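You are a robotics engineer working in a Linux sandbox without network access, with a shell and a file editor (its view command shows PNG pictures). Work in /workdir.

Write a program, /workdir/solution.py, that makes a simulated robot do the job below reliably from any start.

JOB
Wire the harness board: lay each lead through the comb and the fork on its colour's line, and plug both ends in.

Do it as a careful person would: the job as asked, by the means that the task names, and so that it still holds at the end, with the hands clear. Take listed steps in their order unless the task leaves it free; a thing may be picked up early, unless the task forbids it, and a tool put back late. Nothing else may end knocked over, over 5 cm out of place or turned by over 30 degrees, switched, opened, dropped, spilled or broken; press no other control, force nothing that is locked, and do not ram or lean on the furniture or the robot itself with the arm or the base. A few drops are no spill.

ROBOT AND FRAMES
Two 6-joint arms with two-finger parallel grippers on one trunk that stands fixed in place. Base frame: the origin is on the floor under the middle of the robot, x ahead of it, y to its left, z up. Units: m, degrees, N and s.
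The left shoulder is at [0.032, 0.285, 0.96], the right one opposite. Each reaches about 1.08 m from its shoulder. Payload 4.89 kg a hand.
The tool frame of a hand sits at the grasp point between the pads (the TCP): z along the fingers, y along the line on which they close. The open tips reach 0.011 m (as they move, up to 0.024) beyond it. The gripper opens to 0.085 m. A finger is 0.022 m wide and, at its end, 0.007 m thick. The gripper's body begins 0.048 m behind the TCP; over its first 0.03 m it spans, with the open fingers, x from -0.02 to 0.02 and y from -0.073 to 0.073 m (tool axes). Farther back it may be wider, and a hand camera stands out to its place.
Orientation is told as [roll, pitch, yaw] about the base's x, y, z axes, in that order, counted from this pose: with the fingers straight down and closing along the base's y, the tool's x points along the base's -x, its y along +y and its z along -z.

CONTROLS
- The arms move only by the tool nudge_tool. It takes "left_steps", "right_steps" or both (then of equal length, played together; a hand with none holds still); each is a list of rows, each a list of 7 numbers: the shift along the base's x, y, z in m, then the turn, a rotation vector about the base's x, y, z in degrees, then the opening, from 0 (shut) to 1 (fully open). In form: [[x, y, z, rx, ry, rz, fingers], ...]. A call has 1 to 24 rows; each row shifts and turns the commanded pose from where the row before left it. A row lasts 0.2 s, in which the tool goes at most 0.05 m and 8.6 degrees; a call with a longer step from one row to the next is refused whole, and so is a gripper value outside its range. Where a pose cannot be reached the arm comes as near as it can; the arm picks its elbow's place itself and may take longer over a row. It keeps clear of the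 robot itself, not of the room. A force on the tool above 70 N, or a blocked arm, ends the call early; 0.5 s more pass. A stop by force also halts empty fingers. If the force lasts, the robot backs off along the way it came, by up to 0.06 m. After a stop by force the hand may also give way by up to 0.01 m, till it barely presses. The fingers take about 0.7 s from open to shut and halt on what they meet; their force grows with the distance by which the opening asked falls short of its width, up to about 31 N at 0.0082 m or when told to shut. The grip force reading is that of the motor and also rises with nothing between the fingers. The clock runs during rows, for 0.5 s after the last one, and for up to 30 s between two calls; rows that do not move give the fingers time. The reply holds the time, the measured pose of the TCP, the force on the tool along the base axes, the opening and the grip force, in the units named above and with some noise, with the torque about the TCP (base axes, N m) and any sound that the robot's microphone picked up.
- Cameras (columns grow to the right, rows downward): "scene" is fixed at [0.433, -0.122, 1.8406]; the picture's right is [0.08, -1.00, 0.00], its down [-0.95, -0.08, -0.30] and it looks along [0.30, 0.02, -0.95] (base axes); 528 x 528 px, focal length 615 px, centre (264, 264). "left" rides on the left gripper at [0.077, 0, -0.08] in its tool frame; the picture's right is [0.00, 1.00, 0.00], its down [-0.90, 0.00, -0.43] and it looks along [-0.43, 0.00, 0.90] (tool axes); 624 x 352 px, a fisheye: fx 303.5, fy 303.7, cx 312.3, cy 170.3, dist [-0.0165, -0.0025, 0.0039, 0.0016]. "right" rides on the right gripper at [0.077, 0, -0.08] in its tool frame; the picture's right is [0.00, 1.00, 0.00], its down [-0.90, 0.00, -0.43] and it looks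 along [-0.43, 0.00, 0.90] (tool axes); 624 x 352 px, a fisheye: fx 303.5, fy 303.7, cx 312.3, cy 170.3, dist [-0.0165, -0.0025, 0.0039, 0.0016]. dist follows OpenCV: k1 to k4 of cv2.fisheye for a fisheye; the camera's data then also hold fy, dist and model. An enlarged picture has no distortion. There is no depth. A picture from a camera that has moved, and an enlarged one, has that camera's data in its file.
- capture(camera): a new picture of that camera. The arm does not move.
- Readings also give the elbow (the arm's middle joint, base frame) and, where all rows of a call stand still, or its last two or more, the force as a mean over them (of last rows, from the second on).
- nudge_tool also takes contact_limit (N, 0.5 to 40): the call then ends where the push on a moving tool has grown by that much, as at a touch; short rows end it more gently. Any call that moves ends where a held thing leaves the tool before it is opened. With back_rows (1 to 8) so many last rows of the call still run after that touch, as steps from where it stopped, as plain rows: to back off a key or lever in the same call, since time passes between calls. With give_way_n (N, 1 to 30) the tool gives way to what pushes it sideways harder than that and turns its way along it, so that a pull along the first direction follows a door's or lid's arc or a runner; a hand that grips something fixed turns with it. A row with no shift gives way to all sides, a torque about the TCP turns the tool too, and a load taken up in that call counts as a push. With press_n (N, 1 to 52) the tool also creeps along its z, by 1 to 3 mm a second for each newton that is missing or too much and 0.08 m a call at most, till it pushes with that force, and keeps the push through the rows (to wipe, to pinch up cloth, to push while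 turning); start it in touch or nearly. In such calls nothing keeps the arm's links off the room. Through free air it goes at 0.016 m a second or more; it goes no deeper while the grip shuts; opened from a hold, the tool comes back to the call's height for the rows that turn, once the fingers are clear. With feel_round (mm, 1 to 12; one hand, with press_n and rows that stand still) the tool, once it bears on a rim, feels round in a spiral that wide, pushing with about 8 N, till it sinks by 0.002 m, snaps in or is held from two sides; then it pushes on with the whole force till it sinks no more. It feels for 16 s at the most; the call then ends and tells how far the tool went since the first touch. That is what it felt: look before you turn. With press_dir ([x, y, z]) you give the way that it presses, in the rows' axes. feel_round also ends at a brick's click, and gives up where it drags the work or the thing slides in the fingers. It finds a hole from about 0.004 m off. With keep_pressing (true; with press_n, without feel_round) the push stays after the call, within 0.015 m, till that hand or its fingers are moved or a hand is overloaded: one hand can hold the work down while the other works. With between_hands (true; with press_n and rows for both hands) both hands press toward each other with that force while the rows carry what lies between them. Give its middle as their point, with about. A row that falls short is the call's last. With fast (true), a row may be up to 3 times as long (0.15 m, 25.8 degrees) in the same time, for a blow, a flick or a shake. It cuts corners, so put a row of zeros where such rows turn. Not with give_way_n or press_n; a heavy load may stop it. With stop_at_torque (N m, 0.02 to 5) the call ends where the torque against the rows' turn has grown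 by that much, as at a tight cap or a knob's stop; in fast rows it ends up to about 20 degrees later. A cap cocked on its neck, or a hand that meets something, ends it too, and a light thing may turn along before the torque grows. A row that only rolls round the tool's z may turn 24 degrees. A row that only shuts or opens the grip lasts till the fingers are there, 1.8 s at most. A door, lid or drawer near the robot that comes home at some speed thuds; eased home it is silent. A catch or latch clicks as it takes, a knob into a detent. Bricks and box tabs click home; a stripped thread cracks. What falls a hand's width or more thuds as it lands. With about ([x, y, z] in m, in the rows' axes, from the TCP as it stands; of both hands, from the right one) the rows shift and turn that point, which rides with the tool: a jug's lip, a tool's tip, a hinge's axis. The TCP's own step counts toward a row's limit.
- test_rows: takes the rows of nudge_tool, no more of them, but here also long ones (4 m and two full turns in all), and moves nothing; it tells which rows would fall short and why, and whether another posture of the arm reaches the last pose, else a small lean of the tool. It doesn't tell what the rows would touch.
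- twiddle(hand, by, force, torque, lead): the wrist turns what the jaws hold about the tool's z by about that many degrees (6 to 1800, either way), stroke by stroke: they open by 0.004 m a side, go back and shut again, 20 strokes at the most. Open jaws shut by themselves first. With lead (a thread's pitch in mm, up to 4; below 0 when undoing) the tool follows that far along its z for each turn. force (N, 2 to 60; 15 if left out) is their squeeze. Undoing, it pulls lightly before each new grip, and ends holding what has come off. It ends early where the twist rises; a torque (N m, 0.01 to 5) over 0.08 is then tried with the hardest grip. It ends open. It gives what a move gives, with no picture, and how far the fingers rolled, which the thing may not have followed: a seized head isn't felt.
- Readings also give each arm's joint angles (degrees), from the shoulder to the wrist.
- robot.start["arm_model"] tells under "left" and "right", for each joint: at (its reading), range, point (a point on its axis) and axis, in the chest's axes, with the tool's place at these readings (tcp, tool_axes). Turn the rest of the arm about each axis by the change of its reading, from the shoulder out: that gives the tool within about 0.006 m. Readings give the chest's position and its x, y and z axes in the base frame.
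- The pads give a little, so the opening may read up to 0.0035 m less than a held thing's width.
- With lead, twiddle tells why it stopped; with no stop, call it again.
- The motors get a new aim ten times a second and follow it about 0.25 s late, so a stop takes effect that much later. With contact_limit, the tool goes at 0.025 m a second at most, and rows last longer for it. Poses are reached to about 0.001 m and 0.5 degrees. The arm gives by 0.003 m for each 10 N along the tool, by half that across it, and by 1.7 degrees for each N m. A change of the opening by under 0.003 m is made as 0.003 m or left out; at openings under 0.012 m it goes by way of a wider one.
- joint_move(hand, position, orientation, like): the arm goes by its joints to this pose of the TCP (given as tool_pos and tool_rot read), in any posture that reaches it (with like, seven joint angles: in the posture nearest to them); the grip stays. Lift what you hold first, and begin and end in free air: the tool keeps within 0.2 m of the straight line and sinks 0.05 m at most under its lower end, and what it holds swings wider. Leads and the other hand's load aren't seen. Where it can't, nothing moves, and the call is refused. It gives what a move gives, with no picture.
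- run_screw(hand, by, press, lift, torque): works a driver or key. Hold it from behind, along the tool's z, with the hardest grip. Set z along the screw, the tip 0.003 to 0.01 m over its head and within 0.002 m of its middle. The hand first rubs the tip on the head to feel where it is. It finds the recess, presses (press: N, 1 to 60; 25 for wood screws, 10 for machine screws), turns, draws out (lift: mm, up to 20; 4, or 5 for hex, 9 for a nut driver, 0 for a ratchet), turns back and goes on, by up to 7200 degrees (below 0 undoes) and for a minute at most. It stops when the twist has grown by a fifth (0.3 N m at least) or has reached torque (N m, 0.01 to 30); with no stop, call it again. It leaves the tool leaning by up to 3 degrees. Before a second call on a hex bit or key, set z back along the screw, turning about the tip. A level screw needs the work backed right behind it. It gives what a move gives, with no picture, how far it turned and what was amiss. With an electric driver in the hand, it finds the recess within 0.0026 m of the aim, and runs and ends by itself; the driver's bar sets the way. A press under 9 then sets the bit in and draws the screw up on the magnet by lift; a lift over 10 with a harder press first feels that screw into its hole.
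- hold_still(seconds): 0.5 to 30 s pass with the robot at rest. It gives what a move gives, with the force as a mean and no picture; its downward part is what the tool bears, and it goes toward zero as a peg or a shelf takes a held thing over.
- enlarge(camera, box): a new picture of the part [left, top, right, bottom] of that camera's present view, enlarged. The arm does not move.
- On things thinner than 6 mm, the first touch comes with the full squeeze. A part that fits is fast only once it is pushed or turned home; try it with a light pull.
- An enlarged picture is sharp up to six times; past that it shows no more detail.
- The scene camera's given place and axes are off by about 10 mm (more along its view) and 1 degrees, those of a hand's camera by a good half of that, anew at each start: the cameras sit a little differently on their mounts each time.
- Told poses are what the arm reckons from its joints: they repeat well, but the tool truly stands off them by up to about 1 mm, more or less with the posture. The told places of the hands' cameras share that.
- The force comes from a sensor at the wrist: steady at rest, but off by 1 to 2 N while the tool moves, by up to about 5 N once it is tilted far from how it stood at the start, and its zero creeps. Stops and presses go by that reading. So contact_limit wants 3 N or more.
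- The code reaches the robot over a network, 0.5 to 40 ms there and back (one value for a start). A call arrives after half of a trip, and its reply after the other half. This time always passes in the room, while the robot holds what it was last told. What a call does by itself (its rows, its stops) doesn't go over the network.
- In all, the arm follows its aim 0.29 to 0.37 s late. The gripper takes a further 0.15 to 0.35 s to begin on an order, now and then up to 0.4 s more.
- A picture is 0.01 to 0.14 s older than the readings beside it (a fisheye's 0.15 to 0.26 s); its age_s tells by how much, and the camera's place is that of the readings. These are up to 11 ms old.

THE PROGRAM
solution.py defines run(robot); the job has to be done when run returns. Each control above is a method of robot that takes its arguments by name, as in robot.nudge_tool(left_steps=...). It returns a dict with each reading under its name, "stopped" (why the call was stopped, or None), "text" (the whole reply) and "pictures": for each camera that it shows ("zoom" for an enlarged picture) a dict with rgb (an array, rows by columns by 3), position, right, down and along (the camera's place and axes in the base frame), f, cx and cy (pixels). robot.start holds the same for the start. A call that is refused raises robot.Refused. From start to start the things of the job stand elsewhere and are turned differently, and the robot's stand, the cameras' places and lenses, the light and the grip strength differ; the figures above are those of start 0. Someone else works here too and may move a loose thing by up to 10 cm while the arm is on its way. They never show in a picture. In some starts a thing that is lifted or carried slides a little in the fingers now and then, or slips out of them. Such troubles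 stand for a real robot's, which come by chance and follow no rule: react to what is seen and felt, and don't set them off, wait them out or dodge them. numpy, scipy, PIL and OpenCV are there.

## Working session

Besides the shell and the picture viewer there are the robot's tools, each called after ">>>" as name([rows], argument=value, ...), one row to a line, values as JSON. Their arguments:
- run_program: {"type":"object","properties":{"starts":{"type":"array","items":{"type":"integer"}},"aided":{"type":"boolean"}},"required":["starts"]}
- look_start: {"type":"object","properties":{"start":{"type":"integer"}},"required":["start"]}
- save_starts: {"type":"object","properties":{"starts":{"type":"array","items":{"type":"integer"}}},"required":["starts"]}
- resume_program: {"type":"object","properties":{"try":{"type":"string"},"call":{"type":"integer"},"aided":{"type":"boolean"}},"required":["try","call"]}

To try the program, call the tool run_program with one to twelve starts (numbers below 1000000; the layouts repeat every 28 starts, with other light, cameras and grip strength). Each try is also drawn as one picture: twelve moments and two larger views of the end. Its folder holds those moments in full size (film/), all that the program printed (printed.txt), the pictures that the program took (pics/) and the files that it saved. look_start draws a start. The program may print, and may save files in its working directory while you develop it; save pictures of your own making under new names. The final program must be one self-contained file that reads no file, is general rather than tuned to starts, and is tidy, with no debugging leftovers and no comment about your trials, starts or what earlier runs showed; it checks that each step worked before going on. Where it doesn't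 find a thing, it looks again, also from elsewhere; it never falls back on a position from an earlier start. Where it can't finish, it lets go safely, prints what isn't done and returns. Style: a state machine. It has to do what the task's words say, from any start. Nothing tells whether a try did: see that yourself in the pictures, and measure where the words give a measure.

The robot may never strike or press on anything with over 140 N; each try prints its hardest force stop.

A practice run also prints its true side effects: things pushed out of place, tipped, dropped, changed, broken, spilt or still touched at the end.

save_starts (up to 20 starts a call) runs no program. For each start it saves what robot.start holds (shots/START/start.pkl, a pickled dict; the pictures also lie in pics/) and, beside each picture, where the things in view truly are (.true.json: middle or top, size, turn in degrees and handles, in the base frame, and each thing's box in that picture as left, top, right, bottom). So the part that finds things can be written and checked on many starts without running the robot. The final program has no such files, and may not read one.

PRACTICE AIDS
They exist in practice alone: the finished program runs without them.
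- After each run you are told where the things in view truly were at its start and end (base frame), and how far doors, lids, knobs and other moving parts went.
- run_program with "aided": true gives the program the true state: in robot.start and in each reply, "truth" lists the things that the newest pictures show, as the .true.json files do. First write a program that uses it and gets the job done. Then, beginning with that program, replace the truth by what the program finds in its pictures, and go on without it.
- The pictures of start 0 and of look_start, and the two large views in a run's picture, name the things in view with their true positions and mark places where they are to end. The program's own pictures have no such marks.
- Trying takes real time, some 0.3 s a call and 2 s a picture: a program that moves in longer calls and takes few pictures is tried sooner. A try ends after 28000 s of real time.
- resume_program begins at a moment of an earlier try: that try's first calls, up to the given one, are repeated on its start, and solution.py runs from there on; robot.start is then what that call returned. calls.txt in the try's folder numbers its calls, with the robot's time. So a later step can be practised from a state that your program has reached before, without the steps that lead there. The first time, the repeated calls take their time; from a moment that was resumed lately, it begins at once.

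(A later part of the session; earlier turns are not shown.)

```bash
cd /workdir && wc -l src/*.py && cat src/a_geometry.py src/c_rig.py
```

```text
  214 src/a_geometry.py
  494 src/b_vision.py
  204 src/c_rig.py
  146 src/d_bench.py
  178 src/e_handling.py
  654 src/f_machine.py
 1890 total
"""Wires the harness board with two arms.

The board is found with the scene camera and then serves as the target on which
all three cameras are calibrated.  Each lead is taken by both plugs, plugged into
the junction, laid through the comb and its fork, and plugged into its holder.

Board frame: origin in the middle of the board's top face, y along the board
toward the junction, x across it toward the red line, z up.
Plug frame: origin in the middle of the body, y toward the nose, z through the
wide faces.  Lengths are in metres and angles in degrees.
"""
import collections
import functools
import itertools
import math

import cv2
import numpy as np
from scipy import ndimage, sparse
from scipy.optimize import least_squares
from scipy.sparse.csgraph import dijkstra
from scipy.spatial import ConvexHull, KDTree
from scipy.spatial.transform import Rotation

MM = 0.001
EX, EY, EZ = np.eye(3)


# --------------------------------------------------------------------------
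# Geometry
# --------------------------------------------------------------------------

def turn(vector):
    """Rotation matrix of a rotation vector in degrees."""
    return Rotation.from_rotvec(vector, degrees=True).as_matrix()


def turn_vector(matrix):
    return Rotation.from_matrix(matrix).as_rotvec(degrees=True)


def unit(vector):
    return vector / np.maximum(np.linalg.norm(vector, axis=-1, keepdims=True), 1e-12)


def length(vector):
    return float(np.linalg.norm(vector))


def level(vector):
    return vector * (1.0, 1.0, 0.0)


def bearing(vector):
    return math.degrees(math.atan2(vector[1], vector[0]))


def mm(*values):
    return np.array(values, float) * MM


class Pose:
    """A rigid transform: place p and axes R (as columns)."""

    def __init__(self, p=(0.0, 0.0, 0.0), R=np.eye(3)):
        self.p, self.R = np.array(p, float), np.array(R, float)

    @staticmethod
    def of(six):
        return Pose(six[:3], turn(six[3:]))

    def six(self):
        return np.r_[self.p, turn_vector(self.R)]

    def __matmul__(self, other):
        return Pose(self(other.p), self.R @ other.R)

    def __call__(self, points):
        return np.asarray(points) @ self.R.T + self.p

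    def inv(self):
        return Pose(-self.p @ self.R, self.R.T)

    def shifted(self, shift):
        return Pose(self.p + shift, self.R)


def flat_plug(middle, heading):
    """Pose of a plug that lies flat with its nose toward this bearing."""
    return Pose(middle, turn((heading - 90) * EZ))


def spread(metres, degrees):
    """Standard deviations of a small rigid motion."""
    return np.r_[np.broadcast_to(metres, 3), np.broadcast_to(degrees, 3)].astype(float)


def robust_fit(residuals, start, sigma, scale):
    """Gauss-Newton with Cauchy weights and a zero-mean Gaussian prior."""
    x = np.array(start, float)
    steps = np.diag(sigma * 1e-3)
    for _ in range(5):
        r = residuals(x)
        J = np.column_stack([(residuals(x + step) - r) / 1e-3 for step in steps])
        weight = 1.0 / (scale ** 2 + r ** 2)
        x -= sigma * np.linalg.solve(J.T @ (J * weight[:, None]) + np.eye(len(x)),
                                     J.T @ (weight * r) + x / sigma)
    return x


def box_corners(low, high):
    return np.array(list(itertools.product(*zip(low, high))))


# --------------------------------------------------------------------------
# Dimensions of the board, a lead, a finger and the wiring chart
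# --------------------------------------------------------------------------

BENCH_HEIGHTS = (0.55, 0.95)
BENCH_AREA = (mm(-220, -620), mm(400, 620))
BOARD_HALF = mm(95, 309.3)
TABLE_Z = -12 * MM
JUNCTION_BOX = (mm(-79, 254, 0), mm(79, 296, 38))
PORT_Z = 20 * MM
COMB_Y = 74.7 * MM
SLOT_PITCH = 18 * MM
PIN_HEIGHT = 42 * MM
PIN_RADIUS = 2.5 * MM
BODY_HALF = mm(9, 13, 7)
BODY_CHAMFER = 1.2 * MM
BOOT_END = mm(0, -23, 0)
CORD_RADIUS = 2 * MM
FULL_GAP = 85 * MM
FINGERTIP = 24 * MM
FINGER_WIDTH = 22 * MM
CHART_HALF, CHART_LEAN = 210 * MM, 26.0


class Line:
    """One colour's way over the board: port, comb slot, fork, holder.

    Beyond the fork, its spare cord has room at an angle to one side: the bow, counted toward x.
    """

    def __init__(self, name, channel, xs, ys, cord_length, bow):
        port_x, slot_x, fork_x, holder_x = mm(*xs)
        fork_y, bend_y, holder_y = mm(*ys)
        self.name, self.channel, self.cord_length, self.bow = name, channel, cord_length, bow
        self.comb = np.array([slot_x, COMB_Y, 0.0])
        self.fork = np.array([fork_x, fork_y, 0.0])
        self.mouth = {"junction": Pose([port_x, JUNCTION_BOX[0][1], PORT_Z]),
                      "holder": Pose([holder_x, holder_y, PORT_Z], turn(180 * EZ))}
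        self.label = np.array([port_x, 273.4 * MM, JUNCTION_BOX[1][2]])
        self.holder_box = (np.array([holder_x, holder_y, 0.0]) + mm(-16, -32, 0),
                           np.array([holder_x, holder_y, 0.0]) + mm(16, 0, 36))
        self.holder = np.mean(self.holder_box, axis=0)
        self.printed = np.array([(x, y, 0.0) for x, y in (
            (port_x, JUNCTION_BOX[0][1]), (port_x, 189.4 * MM), (slot_x, COMB_Y + 35 * MM),
            (slot_x, COMB_Y - 30 * MM), (fork_x, fork_y + 30 * MM), (fork_x, fork_y - 30 * MM),
            (holder_x, bend_y), (holder_x, holder_y))])

    def seat(self, end):
        """Pose of a plug that is home at this end."""
        return self.mouth[end] @ Pose(-BODY_HALF[1] * EY)


LINES = [Line("red", 0, (60, 27, 62, 68), (-45.0, -140, -189.9), 0.443, 25),
         Line("blue", 1, (20, 9, 20, 23), (-109.6, -215, -264.3), 0.518, -10),
         Line("yellow", 2, (-20, -9, -20, -23), (-109.6, -215, -264.3), 0.518, 10),
         Line("green", 3, (-60, -27, -62, -68), (-45.0, -140, -189.9), 0.443, -25)]
WHITE, DARK = 4, 5
PINS = np.unique(np.round([slot + side * SLOT_PITCH / 2 * EX for line in LINES
                           for slot in (line.comb, line.fork) for side in (-1, 1)], 6), axis=0)
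BLOCKS = [JUNCTION_BOX] + [line.holder_box for line in LINES]


def along_polyline(corners, spacing, margin=0.0):
    """Evenly spaced points on a polyline, away from its corners, and their tangents."""
    points, tangents = [], []
    for a, b in zip(corners[:-1], corners[1:]):
        span = length(b - a)
        for s in np.linspace(margin, span - margin, max(2, round(span / spacing))):
            points.append(a + unit(b - a) * s)
            tangents.append(unit(b - a))
    return np.array(points), np.array(tangents)


def rectangle(middle, u, v):
    return np.array([middle + a * u + b * v for a, b in ((-1, -1), (1, -1), (1, 1), (-1, 1), (-1, -1))])


class Marks:
    """Sample points of one printed stripe or edge of the board."""

    def __init__(self, corners, spacing, margin, channel, width, facing=EZ):
        self.points, self.tangents = along_polyline(corners, spacing, margin)
        self.channel, self.width, self.facing = channel, width, facing


def board_marks():
    marks = [Marks(rectangle(np.zeros(3), 89 * MM * EX, 303.25 * MM * EY), 12 * MM, 8 * MM, DARK, 0.5 * MM)]
    for line in LINES:
        marks.append(Marks(line.printed, 7 * MM, 7 * MM, line.channel, 2.4 * MM))
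        marks.append(Marks(rectangle(line.label, 15.15 * MM * EX, 15.15 * MM * EY),
                           5 * MM, 5 * MM, line.channel, None))
        for mouth in line.mouth.values():
            marks.append(Marks(rectangle(mouth.p, 7 * MM * EX, 5 * MM * EZ), 2 * MM, 1.5 * MM,
                               WHITE, 0.8 * MM, -mouth.R[:, 1]))
    return marks


MARKS = board_marks()
BODY_CORNERS = np.array([sign * (BODY_HALF - BODY_CHAMFER * (1 - axis))
                         for sign in box_corners([-1] * 3, [1] * 3) for axis in np.eye(3)])


# --------------------------------------------------------------------------
# The robot, addressed in the board frame
# --------------------------------------------------------------------------

HANDS = ("left", "right")
SIDE = {"left": 1, "right": -1}
OTHER = {"left": "right", "right": "left"}
FINGERS_DOWN = np.diag([-1.0, 1.0, -1.0])
CAMERA_MOUNT = Pose((0.077, 0.0, -0.08))
CAMERA_LOOK = unit(np.array([-0.43, 0.0, 0.90]))
FINGER_SECTIONS = np.array([(0, 11, 7), (4.5, 7.5, 13.5), (10, 11, 7), (16, 7.5, 13.5), (23, 11, 7), (32, 15, 14),
                            (38, 15, 30), (50, 15, 39), (62, 18, 48), (78, 20, 58)]) * MM
CAMERA_SECTIONS = np.array([(96, 60, 78), (107, 60, 92), (135, 72, 105)]) * MM
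FOREARM_RADIUS = 66 * MM
MAX_YAW = 135.0
ROW_SHIFT, ROW_TURN, ROWS_PER_CALL = 0.046, 8.0, 24


class Trouble(Exception):
    """A step did not work out."""


def attitude(yaw, lean=(0.0, 0.0, 0.0)):
    """Tool axes: fingers down, turned by yaw, then leaned by a level rotation vector."""
    return turn(lean) @ turn(yaw * EZ) @ FINGERS_DOWN


def yaw_and_lean(R):
    axis = np.cross(-EZ, R[:, 2])
    lean = unit(axis) * math.degrees(math.atan2(length(axis), -R[2, 2]))
    return bearing((turn(-lean) @ R @ FINGERS_DOWN)[:, 0]), lean


def between(a, b, share):
    """A tool pose part way from a to b; the wrist never turns through its back."""
    (yaw_a, lean_a), (yaw_b, lean_b) = yaw_and_lean(a.R), yaw_and_lean(b.R)
    return Pose(a.p + share * (b.p - a.p),
                attitude(yaw_a + share * (yaw_b - yaw_a), lean_a + share * (lean_b - lean_a)))


def looking_at(point, distance, R):
    """The tool pose with these axes whose camera has the point in its middle."""
    return Pose(point - R @ (CAMERA_MOUNT.p + distance * CAMERA_LOOK), R)


def outline(rise, xs, ys):
    """Points round a section of the hand, at a height over the fingertips (tool frame)."""
    middle = np.array([np.mean(xs), np.mean(ys), FINGERTIP - MM - rise])
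    spacing = min(6 * MM, 2.5 * MM + rise / 12)
    return along_polyline(rectangle(middle, np.ptp(xs) / 2 * EX, np.ptp(ys) / 2 * EY), spacing)[0]


def finger_points(gap):
    """Points on each of the two fingers at this opening."""
    return [np.vstack([outline(rise, (-half, half), (side * gap / 2, side * (gap / 2 + thickness)))
                       for rise, half, thickness in FINGER_SECTIONS]) for side in (-1, 1)]


@functools.lru_cache(maxsize=32)
def hand_points(gap):
    camera = [outline(rise, (near, far), mm(-17, 17)) for rise, near, far in along_polyline(CAMERA_SECTIONS, 6 * MM)[0]]
    return np.vstack(finger_points(gap) + camera)


class Arm:
    """Link lengths of one arm, taken from the robot's model of it."""

    def __init__(self, model, chest):
        points, axes = np.array(model["point"]), np.array(model["axis"])
        tool_z = np.array(model["tool_axes"])[2]
        wrist = points[6] + tool_z * ((points[5] - points[6]) @ tool_z)
        self.shoulder = chest + points[0]
        self.tool = length(np.array(model["tcp"]) - wrist)
        self.offset = (wrist - points[0]) @ axes[1]
        self.wrist_link = abs((wrist - points[5]) @ axes[5])
        self.span = sum(length(np.cross(points[i] - points[j], axes[1])) for i, j in ((3, 1), (4, 3)))

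    def forearm_end(self, tool):
        """Where the forearm ends when the tool has this pose (base frame)."""
        wrist = tool.p - self.tool * tool.R[:, 2] - self.shoulder
        heading = math.radians(bearing(wrist)) - math.asin(np.clip(self.offset / length(wrist[:2]), -1, 1))
        across = np.array([-math.sin(heading), math.cos(heading), 0.0])
        return self.shoulder + wrist - self.offset * across - self.wrist_link * unit(np.cross(tool.R[:, 2], across))


class Rig:
    """Moves the hands and takes calibrated views."""

    def __init__(self, robot):
        self.robot, self.reading = robot, robot.start
        self.board = Pose()
        self.scene_error = Pose()
        self.mount_error = {hand: Pose() for hand in HANDS}
        self.aim = {hand: self.told(hand) for hand in HANDS}
        self.opening = {hand: 1.0 for hand in HANDS}
        chest = np.array(robot.start["chest position"])
        self.arms = {hand: Arm(robot.start["arm_model"][hand], chest) for hand in HANDS}
        self.lens = dict(robot.start["pictures"])
        self.lens_on_tool = {hand: self.told(hand).inv() @ told_camera(self.lens[hand]) for hand in HANDS}

    def told(self, hand):
        R = Rotation.from_euler("xyz", self.reading[hand + "_tool_rot"], degrees=True).as_matrix()
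        return Pose(self.reading[hand + "_tool_pos"], R @ FINGERS_DOWN)

    def tool(self, hand):
        return self.board.inv() @ self.told(hand)

    def gap(self, hand):
        return self.reading[hand + "_finger_gap"]

    def force(self, hand):
        return np.array(self.reading[hand + "_wrist_force"]) @ self.board.R

    def slack(self, hand, tool):
        """How much farther the arm could stretch than this pose needs."""
        arm = self.arms[hand]
        return arm.span - length(arm.forearm_end(self.board @ tool) - arm.shoulder)

    def forearm_height(self, hand, tool):
        return self.arms[hand].forearm_end(self.board @ tool)[2] - FOREARM_RADIUS - self.board.p[2]

    def within_reach(self, hand, tool, pivot=None):
        """The pose, leaned about the pivot as little as the arm's length needs."""
        pivot = tool.p if pivot is None else pivot
        outward = unit(level(pivot - self.board.inv()(self.arms[hand].shoulder)))
        for angle in range(0, 56, 2):
            leaned = Pose(pivot, turn(angle * np.cross(outward, EZ))) @ tool.shifted(-pivot)
            if self.slack(hand, leaned) > 12 * MM:
                return leaned
        raise Trouble(f"a place is out of the {hand} hand's reach")

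    def move(self, paths, gaps=None, step=ROW_SHIFT, settle=0, loaded=False, **options):
        """Takes each hand through its list of poses, in step with the other.

        Rows count from where the hand was found after the last move; if that one ended
        loaded, with the arm sprung, they count from where it was told to be.
        Gives the reason why the robot stopped early, or None.
        """
        for hand, gap in (gaps or {}).items():
            self.opening[hand] = min(1.0, gap / FULL_GAP)
        poses = {hand: [self.aim[hand]] for hand in paths}
        for targets in zip(*paths.values()):
            legs = {hand: (poses[hand][-1], self.board @ target) for hand, target in zip(paths, targets)}
            count = max(self._row_count(a, b, step) for a, b in legs.values())
            for hand, (a, b) in legs.items():
                poses[hand] += [between(a, b, (i + 1) / count) for i in range(count)]
        for hand in paths:
            poses[hand] += [poses[hand][-1]] * settle
        for first in range(0, len(next(iter(poses.values()))) - 1, ROWS_PER_CALL):
            stopped = self._play({hand: poses[hand][first:first + ROWS_PER_CALL + 1] for hand in paths}, loaded, options)
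            if stopped:
                return stopped
        return None

    @staticmethod
    def _row_count(a, b, step):
        (yaw_a, lean_a), (yaw_b, lean_b) = yaw_and_lean(a.R), yaw_and_lean(b.R)
        swing = math.hypot(yaw_b - yaw_a, length(lean_b - lean_a)) + 0.3 * length(lean_b - lean_a)
        return max(1, math.ceil(length(b.p - a.p) / step), math.ceil(swing / ROW_TURN))

    def _play(self, poses, loaded, options):
        rows = {hand + "_steps": [[*map(float, b.p - a.p), *map(float, turn_vector(b.R @ a.R.T)), self.opening[hand]]
                                  for a, b in zip(path[:-1], path[1:])] for hand, path in poses.items()}
        self.reading = self.robot.nudge_tool(**rows, **options)
        self.aim = {hand: self.told(hand) for hand in HANDS}
        if self.reading["stopped"]:
            return self.reading["stopped"]
        for hand, path in poses.items():
            if loaded:
                self.aim[hand] = path[-1]
            elif length(self.aim[hand].p - path[-1].p) > 15 * MM:
                return f"the {hand} hand fell short"
        return None

    def go(self, hand, *poses, gap=None, **options):
        return self.move({hand: list(poses)}, None if gap is None else {hand: gap}, **options)

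    def grip(self, hands, gap):
        self.move({hand: [self.tool(hand)] for hand in hands}, {hand: gap for hand in hands})

    def _camera(self, name, told):
        if name == "scene":
            return self.board.inv() @ self.scene_error @ told
        mount = self.told(name) @ CAMERA_MOUNT
        return self.board.inv() @ mount @ self.mount_error[name] @ mount.inv() @ told

    def enlarge(self, name, point, width):
        """A view that shows about this width around the point."""
        lens = self.lens[name]
        told = told_camera(lens) if name == "scene" else self.told(name) @ self.lens_on_tool[name]
        local = self._camera(name, told).inv()(point)
        rows, columns = lens["rgb"].shape[:2]
        half = min(lens["f"] * width / length(local) / 2, rows / 2 if name == "scene" else 0.4 * rows)
        middle = np.clip(project(lens, local), half, np.array([columns, rows]) - half)
        return self.zoom(name, middle, half)

    def zoom(self, name, middle, half):
        """A view of a square of the camera's pixels."""
        box = [int(round(value)) for value in (*(middle - half), *(middle + half))]
        picture = self.robot.enlarge(camera=name, box=box)["pictures"]["zoom"]
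        fingers = None if name == "scene" else [self.tool(name)(finger) for finger in finger_points(self.gap(name))]
        return View(picture, self._camera(name, told_camera(picture)), fingers)
```

```bash
cd /workdir && cat src/d_bench.py
```

```text
# --------------------------------------------------------------------------
# What lies on the bench, and where a hand has room
# --------------------------------------------------------------------------

PLUG_CORNERS = np.vstack([BODY_CORNERS, NOSE_CORNERS, BOOT_CORNERS])
PLUG_FOOTPRINT = np.array(list(itertools.product(mm(*range(-11, 12, 2)), mm(*range(-24, 25, 2)), [0.0])))
CORD_RUN = np.outer(mm(*range(-60, -24, 4)), EY)


def clears_board(points):
    return points[:, 2].min() > 0 and not any(np.all((points > low) & (points < high), axis=1).any() for low, high in BLOCKS)


def find_chart(plan, eye):
    """The cells of the plan that the chart covers (a large white area behind the board), and the chart's pose.

    Its foot is the near side of that area that runs across the line of sight from the eye.
    Chart frame: origin in the middle of its foot, x toward its back, z up.
    """
    beside = plan.seen & np.any(np.abs(plan.points[..., :2]) > BOARD_HALF + 8 * MM, axis=-1)
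    grey = plan.rgb.min(axis=-1)
    on_board = plan.seen & (ground_z(plan.points) == 0)
    near = beside & np.all(np.abs(plan.points[..., :2]) < BOARD_HALF + 70 * MM, axis=-1)
    white = beside & (plan.points[..., 0] > 0) & (grey > (np.median(grey[on_board]) + np.median(grey[near])) / 2)
    labels, _ = ndimage.label(morph(morph(white, cv2.MORPH_CLOSE, 4), cv2.MORPH_OPEN, 4))
    areas = np.bincount(labels.ravel(), minlength=2)[1:]
    covered = np.zeros(grey.shape, np.uint8)
    if areas.max() < 4000:
        return covered > 0, None
    hull = cv2.convexHull(np.argwhere(labels == areas.argmax() + 1)[:, ::-1].astype(np.int32))
    cv2.fillConvexPoly(covered, hull, 1)
    corners = [plan.points[row, column] for column, row in cv2.approxPolyDP(hull, 6, True)[:, 0]]
    middle = np.mean(corners, axis=0)
    sides = [sorted(side, key=lambda end: end[1]) for side in zip(corners, corners[1:] + corners[:1])]
    upright = turn(bearing(middle - eye) / 2 * EZ)
    right, left = max((side for side in sides if np.cross(side[1] - side[0], middle - side[0])[2] < 0),
                      key=lambda side: np.abs((side[1] - side[0]) @ upright) @ (EY - EX))
    return covered > 0, Pose(level(right + left) / 2 + TABLE_Z * EZ, turn((bearing(left - right) - 90) * EZ))


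class Bench:
    """The loose plugs and cords, and the height of everything, from a set of views."""

    def __init__(self, views, seated):
        self.plan = plan = Plan(views, *BENCH_AREA, BODY_HALF[2])
        self.covered, self.chart = find_chart(plan, views[-1].camera.p)
        plan.masks &= ~self.covered
        plan.seen &= ~self.covered
        self.begun = [line for line in LINES if seated[line]]
        self.seated = [line.seat(end) for line in LINES for end in seated[line]]
        self.cords = {}
        self.plugs = {line: self._loose_plugs(line, seated[line]) for line in LINES}

    def _loose_plugs(self, line, seated):
        """The plugs of this lead that are in no socket, from left to right; none unless all are seen."""
        found = [(score, plug) for score, plug in self.plan.plugs(line.channel)
                 if all(length(level(plug.p - seat.p)) > 15 * MM for seat in self.seated)][:4]
        found += [(math.inf, line.seat(end)) for end in seated]
        pairs = [(a, b) for a, b in itertools.combinations(found, 2)
                 if length(a[1](BOOT_END) - b[1](BOOT_END)) < line.cord_length + 25 * MM]
        if seated:
            pairs = [(a, b) for a, b in pairs if a[0] < math.inf == b[0]][:1] if len(seated) == 1 else []
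        best, plugs = -math.inf, []
        for (score_a, a), (score_b, b) in pairs[:3]:
            cord = self.plan.trace(line.channel, a(1.15 * BOOT_END), b(1.15 * BOOT_END))
            merit = score_a + score_b + 8 * self.plan.at(self.plan.masks[line.channel], cord[None]).mean()
            if merit > best:
                best, plugs, self.cords[line] = merit, [a] if seated else [a, b], cord
        return sorted(plugs, key=lambda plug: -plug.p[1])

    def burden(self, line):
        """How much of the other loose leads lies on this one's cord, or on the board where it is to go."""
        cord, burden = self.cords.get(line), 0.0
        for other, its_cord in self.cords.items():
            if other is line or cord is None:
                continue
            burden += 0.6 * np.any(np.all(np.abs(its_cord[:, :2]) < BOARD_HALF - 12 * MM, axis=1))
            covered = self.plan.at(self.plan.masks[other.channel], cord[None])[0] > 0.5
            runs, count = ndimage.label(ndimage.binary_dilation(covered, iterations=5))
            for run in range(1, count + 1):
                middle = cord[runs == run].mean(axis=0)
                if min(length(level(plug.p - middle)) for plug in self.plugs[other]) < 28 * MM:
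                    burden += 0.3
                elif np.linalg.norm(level(its_cord - middle), axis=1).min() < 8 * MM:
                    burden += 1.0
        return burden

    def snag(self, line):
        """The side on which this lead comes out from behind the chart, if its cord is caught in the chart's foot."""
        if self.chart is None or line not in self.cords:
            return None
        cord = self.cords[line]
        depth, place, _ = self.chart.inv()(cord).T
        unseen = self.plan.at(self.plan.masks[line.channel], cord[None])[0] < 0.5
        caught = place[unseen & (depth > -6 * MM) & (np.abs(place) < CHART_HALF)]
        return None if len(caught) < 5 else "left" if caught.mean() > 0 else "right"

    def relief(self, line, others, with_chart=True):
        """The heights round a plug of this lead; others are that lead's further plugs."""
        plugs = [plug for other in LINES if other is not line for plug in self.plugs[other]]
        return Relief(self, line, others + self.seated + plugs, self.covered & with_chart)


class Relief:
    """A height map of the bench, a little widened, for one plug to be handled in."""

    def __init__(self, bench, line, plugs, chart_cells):
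        self.plan = plan = bench.plan
        self.ground = ground_z(plan.points).astype(np.float32)
        height = self.ground.copy()
        for other in LINES:
            if other is line:
                continue
            if other in bench.begun:
                cord, top = morph(plan.masks[other.channel], cv2.MORPH_DILATE, 3), PORT_Z + CORD_RADIUS
            else:
                printed = np.zeros(height.shape, np.uint8)
                cv2.polylines(printed, [np.round(plan.cells(other.printed)).astype(np.int32)], False, 1, 11)
                cord, top = plan.masks[other.channel] & (printed == 0), self.ground + 2 * CORD_RADIUS
            height = np.where(cord, np.maximum(height, top), height).astype(np.float32)
        solids = [box_corners(*block) for block in BLOCKS]
        solids += [pin + box_corners(mm(-2.5, -2.5, 0), (PIN_RADIUS, PIN_RADIUS, PIN_HEIGHT)) for pin in PINS]
        solids += [plug(part) for plug in plugs for part in (BODY_CORNERS * 1.15, NOSE_CORNERS, BOOT_CORNERS, CORD_STUB)]
        for corners in sorted(solids, key=lambda corners: corners[:, 2].max()):
            cv2.fillConvexPoly(height, cv2.convexHull(np.round(plan.cells(corners)).astype(np.int32)),
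                               float(corners[:, 2].max()))
        depth = cv2.distanceTransform(chart_cells.astype(np.uint8), cv2.DIST_L2, 3) * plan.cell
        self.height = cv2.dilate(np.maximum(height, TABLE_Z + 4 * depth), disc(1))

    def _under(self, image, points):
        column, row = np.round(self.plan.cells(points)).astype(int).T
        return image[np.clip(row, 0, image.shape[0] - 1), np.clip(column, 0, image.shape[1] - 1)]

    def clearance(self, points):
        """How far the lowest of these points is above what lies under it."""
        return float((points[:, 2] - self._under(self.height, points)).min())

    def bare(self, plug):
        """Whether the plug would rest on plain ground that has been seen, with no step up behind it for its cord."""
        points = plug(PLUG_FOOTPRINT)
        return bool(np.all(ground_z(plug(CORD_RUN)) <= ground_z(plug.p))
                    and np.all(self._under(self.height, points) < ground_z(plug.p) + 0.1 * MM)
                    and np.all(self._under(self.ground, points) > ground_z(plug.p) - 0.1 * MM)
                    and np.all(self._under(self.plan.seen, points)))
```

```bash
cd /workdir && cat src/e_handling.py
```

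```text
# --------------------------------------------------------------------------
# Ways to take a plug, a cord or the chart, and to put them down
# --------------------------------------------------------------------------

GRIP_AXES = np.array([[0.0, -1.0, 0.0], [-1.0, 0.0, 0.0], [0.0, 0.0, -1.0]])
GRASP_GAP = 25 * MM
CORD_GAP = 18 * MM
OPEN_FINGERTIP, WIDE_FINGERTIP = 22.8 * MM, 11 * MM
MAX_LEAN = 56.0
APPROACH = 16 * MM
HOVER = 85 * MM
HANDS_APART = 0.26
NEAREST_X = -140 * MM


def grasps(plug):
    """Tool poses that take a plug by its flanks so that it can be plugged in, if it lies on a wide face."""
    if abs(plug.R[2, 0]) > math.sin(math.radians(16)):
        return []
    flat = flat_plug(plug.p, bearing(plug.R[:, 1]))
    pitch = math.degrees(math.asin(plug.R[2, 1]))
    return [flat @ Pose(R=turn(tilt * EX)) @ Pose(mm(-ahead, aside, depth), GRIP_AXES).inv()
            for tilt in ([0.0] if abs(pitch) < 6 else [pitch, pitch / 2])
            for depth in (17.8, 21.0) for ahead in (4, 6.5, 2) for aside in (0, 1.5, -1.5)]


def pinches(plug):
    """(tool pose, width held) of the ways to pick a plug up however it lies.

    Lengthwise, the fingertips rest on the nose and the boot and nip the body's ends;
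    that needs no room beside the plug and lets the hand lean far.
    """
    across = min((0, 2), key=lambda axis: abs(plug.R[2, axis]))
    ends = np.vstack([NOSE_CORNERS, BOOT_CORNERS]) @ plug.R.T
    ways = []
    for lean, aside, axis, sign in itertools.product(range(-49, 50, 7), mm(0, 4, -4, 7, -7), (1, across), (1, -1)):
        y = sign * plug.R[:, axis]
        z = turn(lean * y) @ unit(y * y[2] - EZ)
        R = np.column_stack([np.cross(y, z), y, z])
        short = (ends @ -z).max() if axis == 1 else 0.0
        cost = abs(lean) + abs(aside) / MM + abs(yaw_and_lean(R)[0]) / 30
        ways.append((cost, Pose(plug.p - (short + OPEN_FINGERTIP) * z + aside * R[:, 0], R), 2 * BODY_HALF[axis]))
    return [way[1:] for way in sorted(ways, key=lambda way: way[0])]


def releases(spot):
    """Poses on the ground from which a plug comes to lie flat on the spot."""
    for roll in (0, 180, 22, -22, 158, -158):
        plug = spot @ Pose(R=turn(roll * EY))
        yield plug.shifted((ground_z(spot.p) - plug(BODY_CORNERS)[:, 2].min()) * EZ)


def backed(tool, distance):
    return tool @ Pose(-distance * EZ)


def astride(side, hook, height, lean):
    """A tool pose (chart frame) with the open fingers astride one edge of the panel and the outer pad on it.

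    The hand is turned inward by the hook angle, which brings that pad behind the panel.
    """
    edge = np.array([height * math.tan(math.radians(CHART_LEAN)), SIDE[side] * CHART_HALF, height])
    R = turn(-SIDE[side] * hook * EZ) @ attitude(0, -lean * EY)
    return Pose(edge - R @ (0.0, SIDE[side] * FULL_GAP / 2, WIDE_FINGERTIP - (12 + hook / 3) * MM), R)


def ajar(tool, side):
    """A pose astride the chart's edge, with the pad a little off it."""
    return tool @ Pose(SIDE[side] * 12 * MM * EY)


def swung(chart, side):
    """Where the chart comes to stand when its corner on this side is drawn up to the board."""
    pivot = chart(-0.41 * SIDE[side] * CHART_HALF * EY)
    for angle in range(30):
        turned = Pose(pivot, turn(SIDE[side] * angle * EZ)) @ chart.shifted(-pivot)
        if turned(SIDE[side] * CHART_HALF * EY)[0] < BOARD_HALF[0] + 19 * MM:
            break
    return turned


class Room:
    """What one hand can do with one plug among the things on the bench."""

    def __init__(self, rig, hand, relief):
        self.rig, self.hand, self.relief = rig, hand, relief

    def allows(self, tool, gap, spare_reach=5 * MM):
        yaw, lean = yaw_and_lean(tool.R)
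        return (abs(yaw) <= MAX_YAW and length(lean) <= MAX_LEAN
                and min(self.rig.slack(self.hand, pose) for pose in (tool, backed(tool, 0.05))) > spare_reach
                and self.rig.forearm_height(self.hand, tool) > PIN_HEIGHT
                and self.relief.clearance(tool(hand_points(gap))) > 0.3 * MM)

    def lookout(self, plug, swing):
        """A pose over the plug from which the camera sees it, from its cord's side unless swung round."""
        yaw = np.clip(bearing(plug.R[:, 1]), -MAX_YAW, MAX_YAW)
        yaw += swing if abs(yaw + swing) <= MAX_YAW else -2 * swing
        for height in HOVER + mm(0, 30, 60, 100, 150):
            tool = self.rig.within_reach(self.hand, Pose(plug.p + height * EZ, attitude(yaw)), plug.p)
            if self.relief.clearance(tool(hand_points(GRASP_GAP))) > 12 * MM:
                return tool
        raise Trouble("there is no room to look at a plug")

    def grasp(self, plug):
        return next((tool for tool in grasps(plug) if self.allows(tool, GRASP_GAP)), None)

    def holds(self, plug):
        return ((tool, width) for tool, width in pinches(plug) if self.allows(tool, width + 6 * MM))

    def cord_holds(self, cord):
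        """Tool poses that take a cord where it lies, from near its first point on."""
        for index in range(16, len(cord) - 16, 4):
            heading = bearing(cord[index + 6] - cord[index - 6])
            for yaw in sorted((heading, heading - math.copysign(180, heading)), key=abs):
                tool = Pose(level(cord[index]) + (ground_z(cord[index]) + FINGERTIP) * EZ, attitude(yaw))
                if self.allows(tool, CORD_GAP):
                    yield tool

    def chart_holds(self, charts, side, hooks, spare_reach=2 * MM):
        """The tool poses astride the chart's edge at each of its places, or None."""
        for hook, lean, height in itertools.product(hooks, (35, 45, 50), mm(50, 65, 80)):
            tools = [chart @ astride(side, hook, height, lean) for chart in charts]
            if all(self.allows(ajar(tool, side).shifted(-8 * MM * EZ), FULL_GAP, spare_reach) for tool in tools):
                return tools
        return None

    def spots(self, plug, partner, cord_length, tethered, change):
        """Places where the plug would lie ready to be grasped, at least a change away, the handiest first.

        The partner is the lead's other plug; unless it is tethered, the cord may drag it.
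        """
        usual = 90 * SIDE[self.hand]
        present = bearing(plug.R[:, 1])
        x, y = np.meshgrid(np.arange(NEAREST_X, 0.26, 6 * MM), np.arange(-0.46, 0.46, 12 * MM))
        points = np.column_stack([x.ravel(), y.ravel(), np.zeros(x.size)])
        points[:, 2] = ground_z(points) + BODY_HALF[2]
        ranked = []
        for heading in (present, usual, 0):
            boots = points + flat_plug(np.zeros(3), heading)(BOOT_END)
            slack = cord_length - np.linalg.norm(boots - partner(BOOT_END), axis=1)
            away = np.linalg.norm(points - plug.p, axis=1) + 0.4 * MM * abs(heading - present)
            cost = (away + 1.5 * np.maximum(0, 12 * MM - slack) + 25 * MM * (points[:, 2] > 0)
                    + 0.3 * MM * abs(heading - usual))
            fair = slack > 50 * MM if tethered else (points[:, 1] - partner.p[1]) * SIDE[self.hand] > HANDS_APART + 0.02
            fair &= away >= change
            ranked += [(price, point, heading) for price, point in zip(cost[fair], points[fair])]
        for _, point, heading in sorted(ranked, key=lambda entry: entry[0]):
            spot = flat_plug(point, heading)
            if self.relief.bare(spot) and self.allows(grasps(spot)[0], GRASP_GAP + 8 * MM, 15 * MM):
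                yield spot

    def way_to(self, spot, tool, plug, width):
        """Poses that carry the plug, held by this tool pose, over to the spot and down; or None."""
        held = tool.inv() @ plug
        points = np.vstack([hand_points(width), held(PLUG_CORNERS)])
        for release in releases(spot):
            down = release @ held.inv()
            if not self.allows(down, width + 8 * MM):
                continue
            for lift in mm(20, 40, 60, 80, 110):
                a, b = (backed(pose, APPROACH).shifted((lift - APPROACH) * EZ) for pose in (tool, down))
                over = [between(a, b, share) for share in np.linspace(0, 1, 4 + int(length(b.p - a.p) / 0.01))]
                if all(self.relief.clearance(pose(points)) > 8 * MM and self.rig.slack(self.hand, pose) > 0
                       for pose in over):
                    return [backed(tool, APPROACH), a, b, backed(down, APPROACH), down]
        return None

    def way_by_cord(self, spot, tool, plug):
        """Poses that draw the plug back by its cord, dangle it over to the spot and lower it; or None."""
        down = tool.shifted(spot.p - plug.p)
        down.p[2] = ground_z(down.p) + FINGERTIP + 8 * MM
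        if length(spot.p - plug.p) < 40 * MM or not self.allows(down, CORD_GAP):
            return None
        back = tool.shifted(25 * MM * (unit(level(tool.p - plug.p)) + EZ))
        return [back] + [self.rig.within_reach(self.hand, pose.shifted(0.1 * EZ)) for pose in (back, down)] + [down]
```

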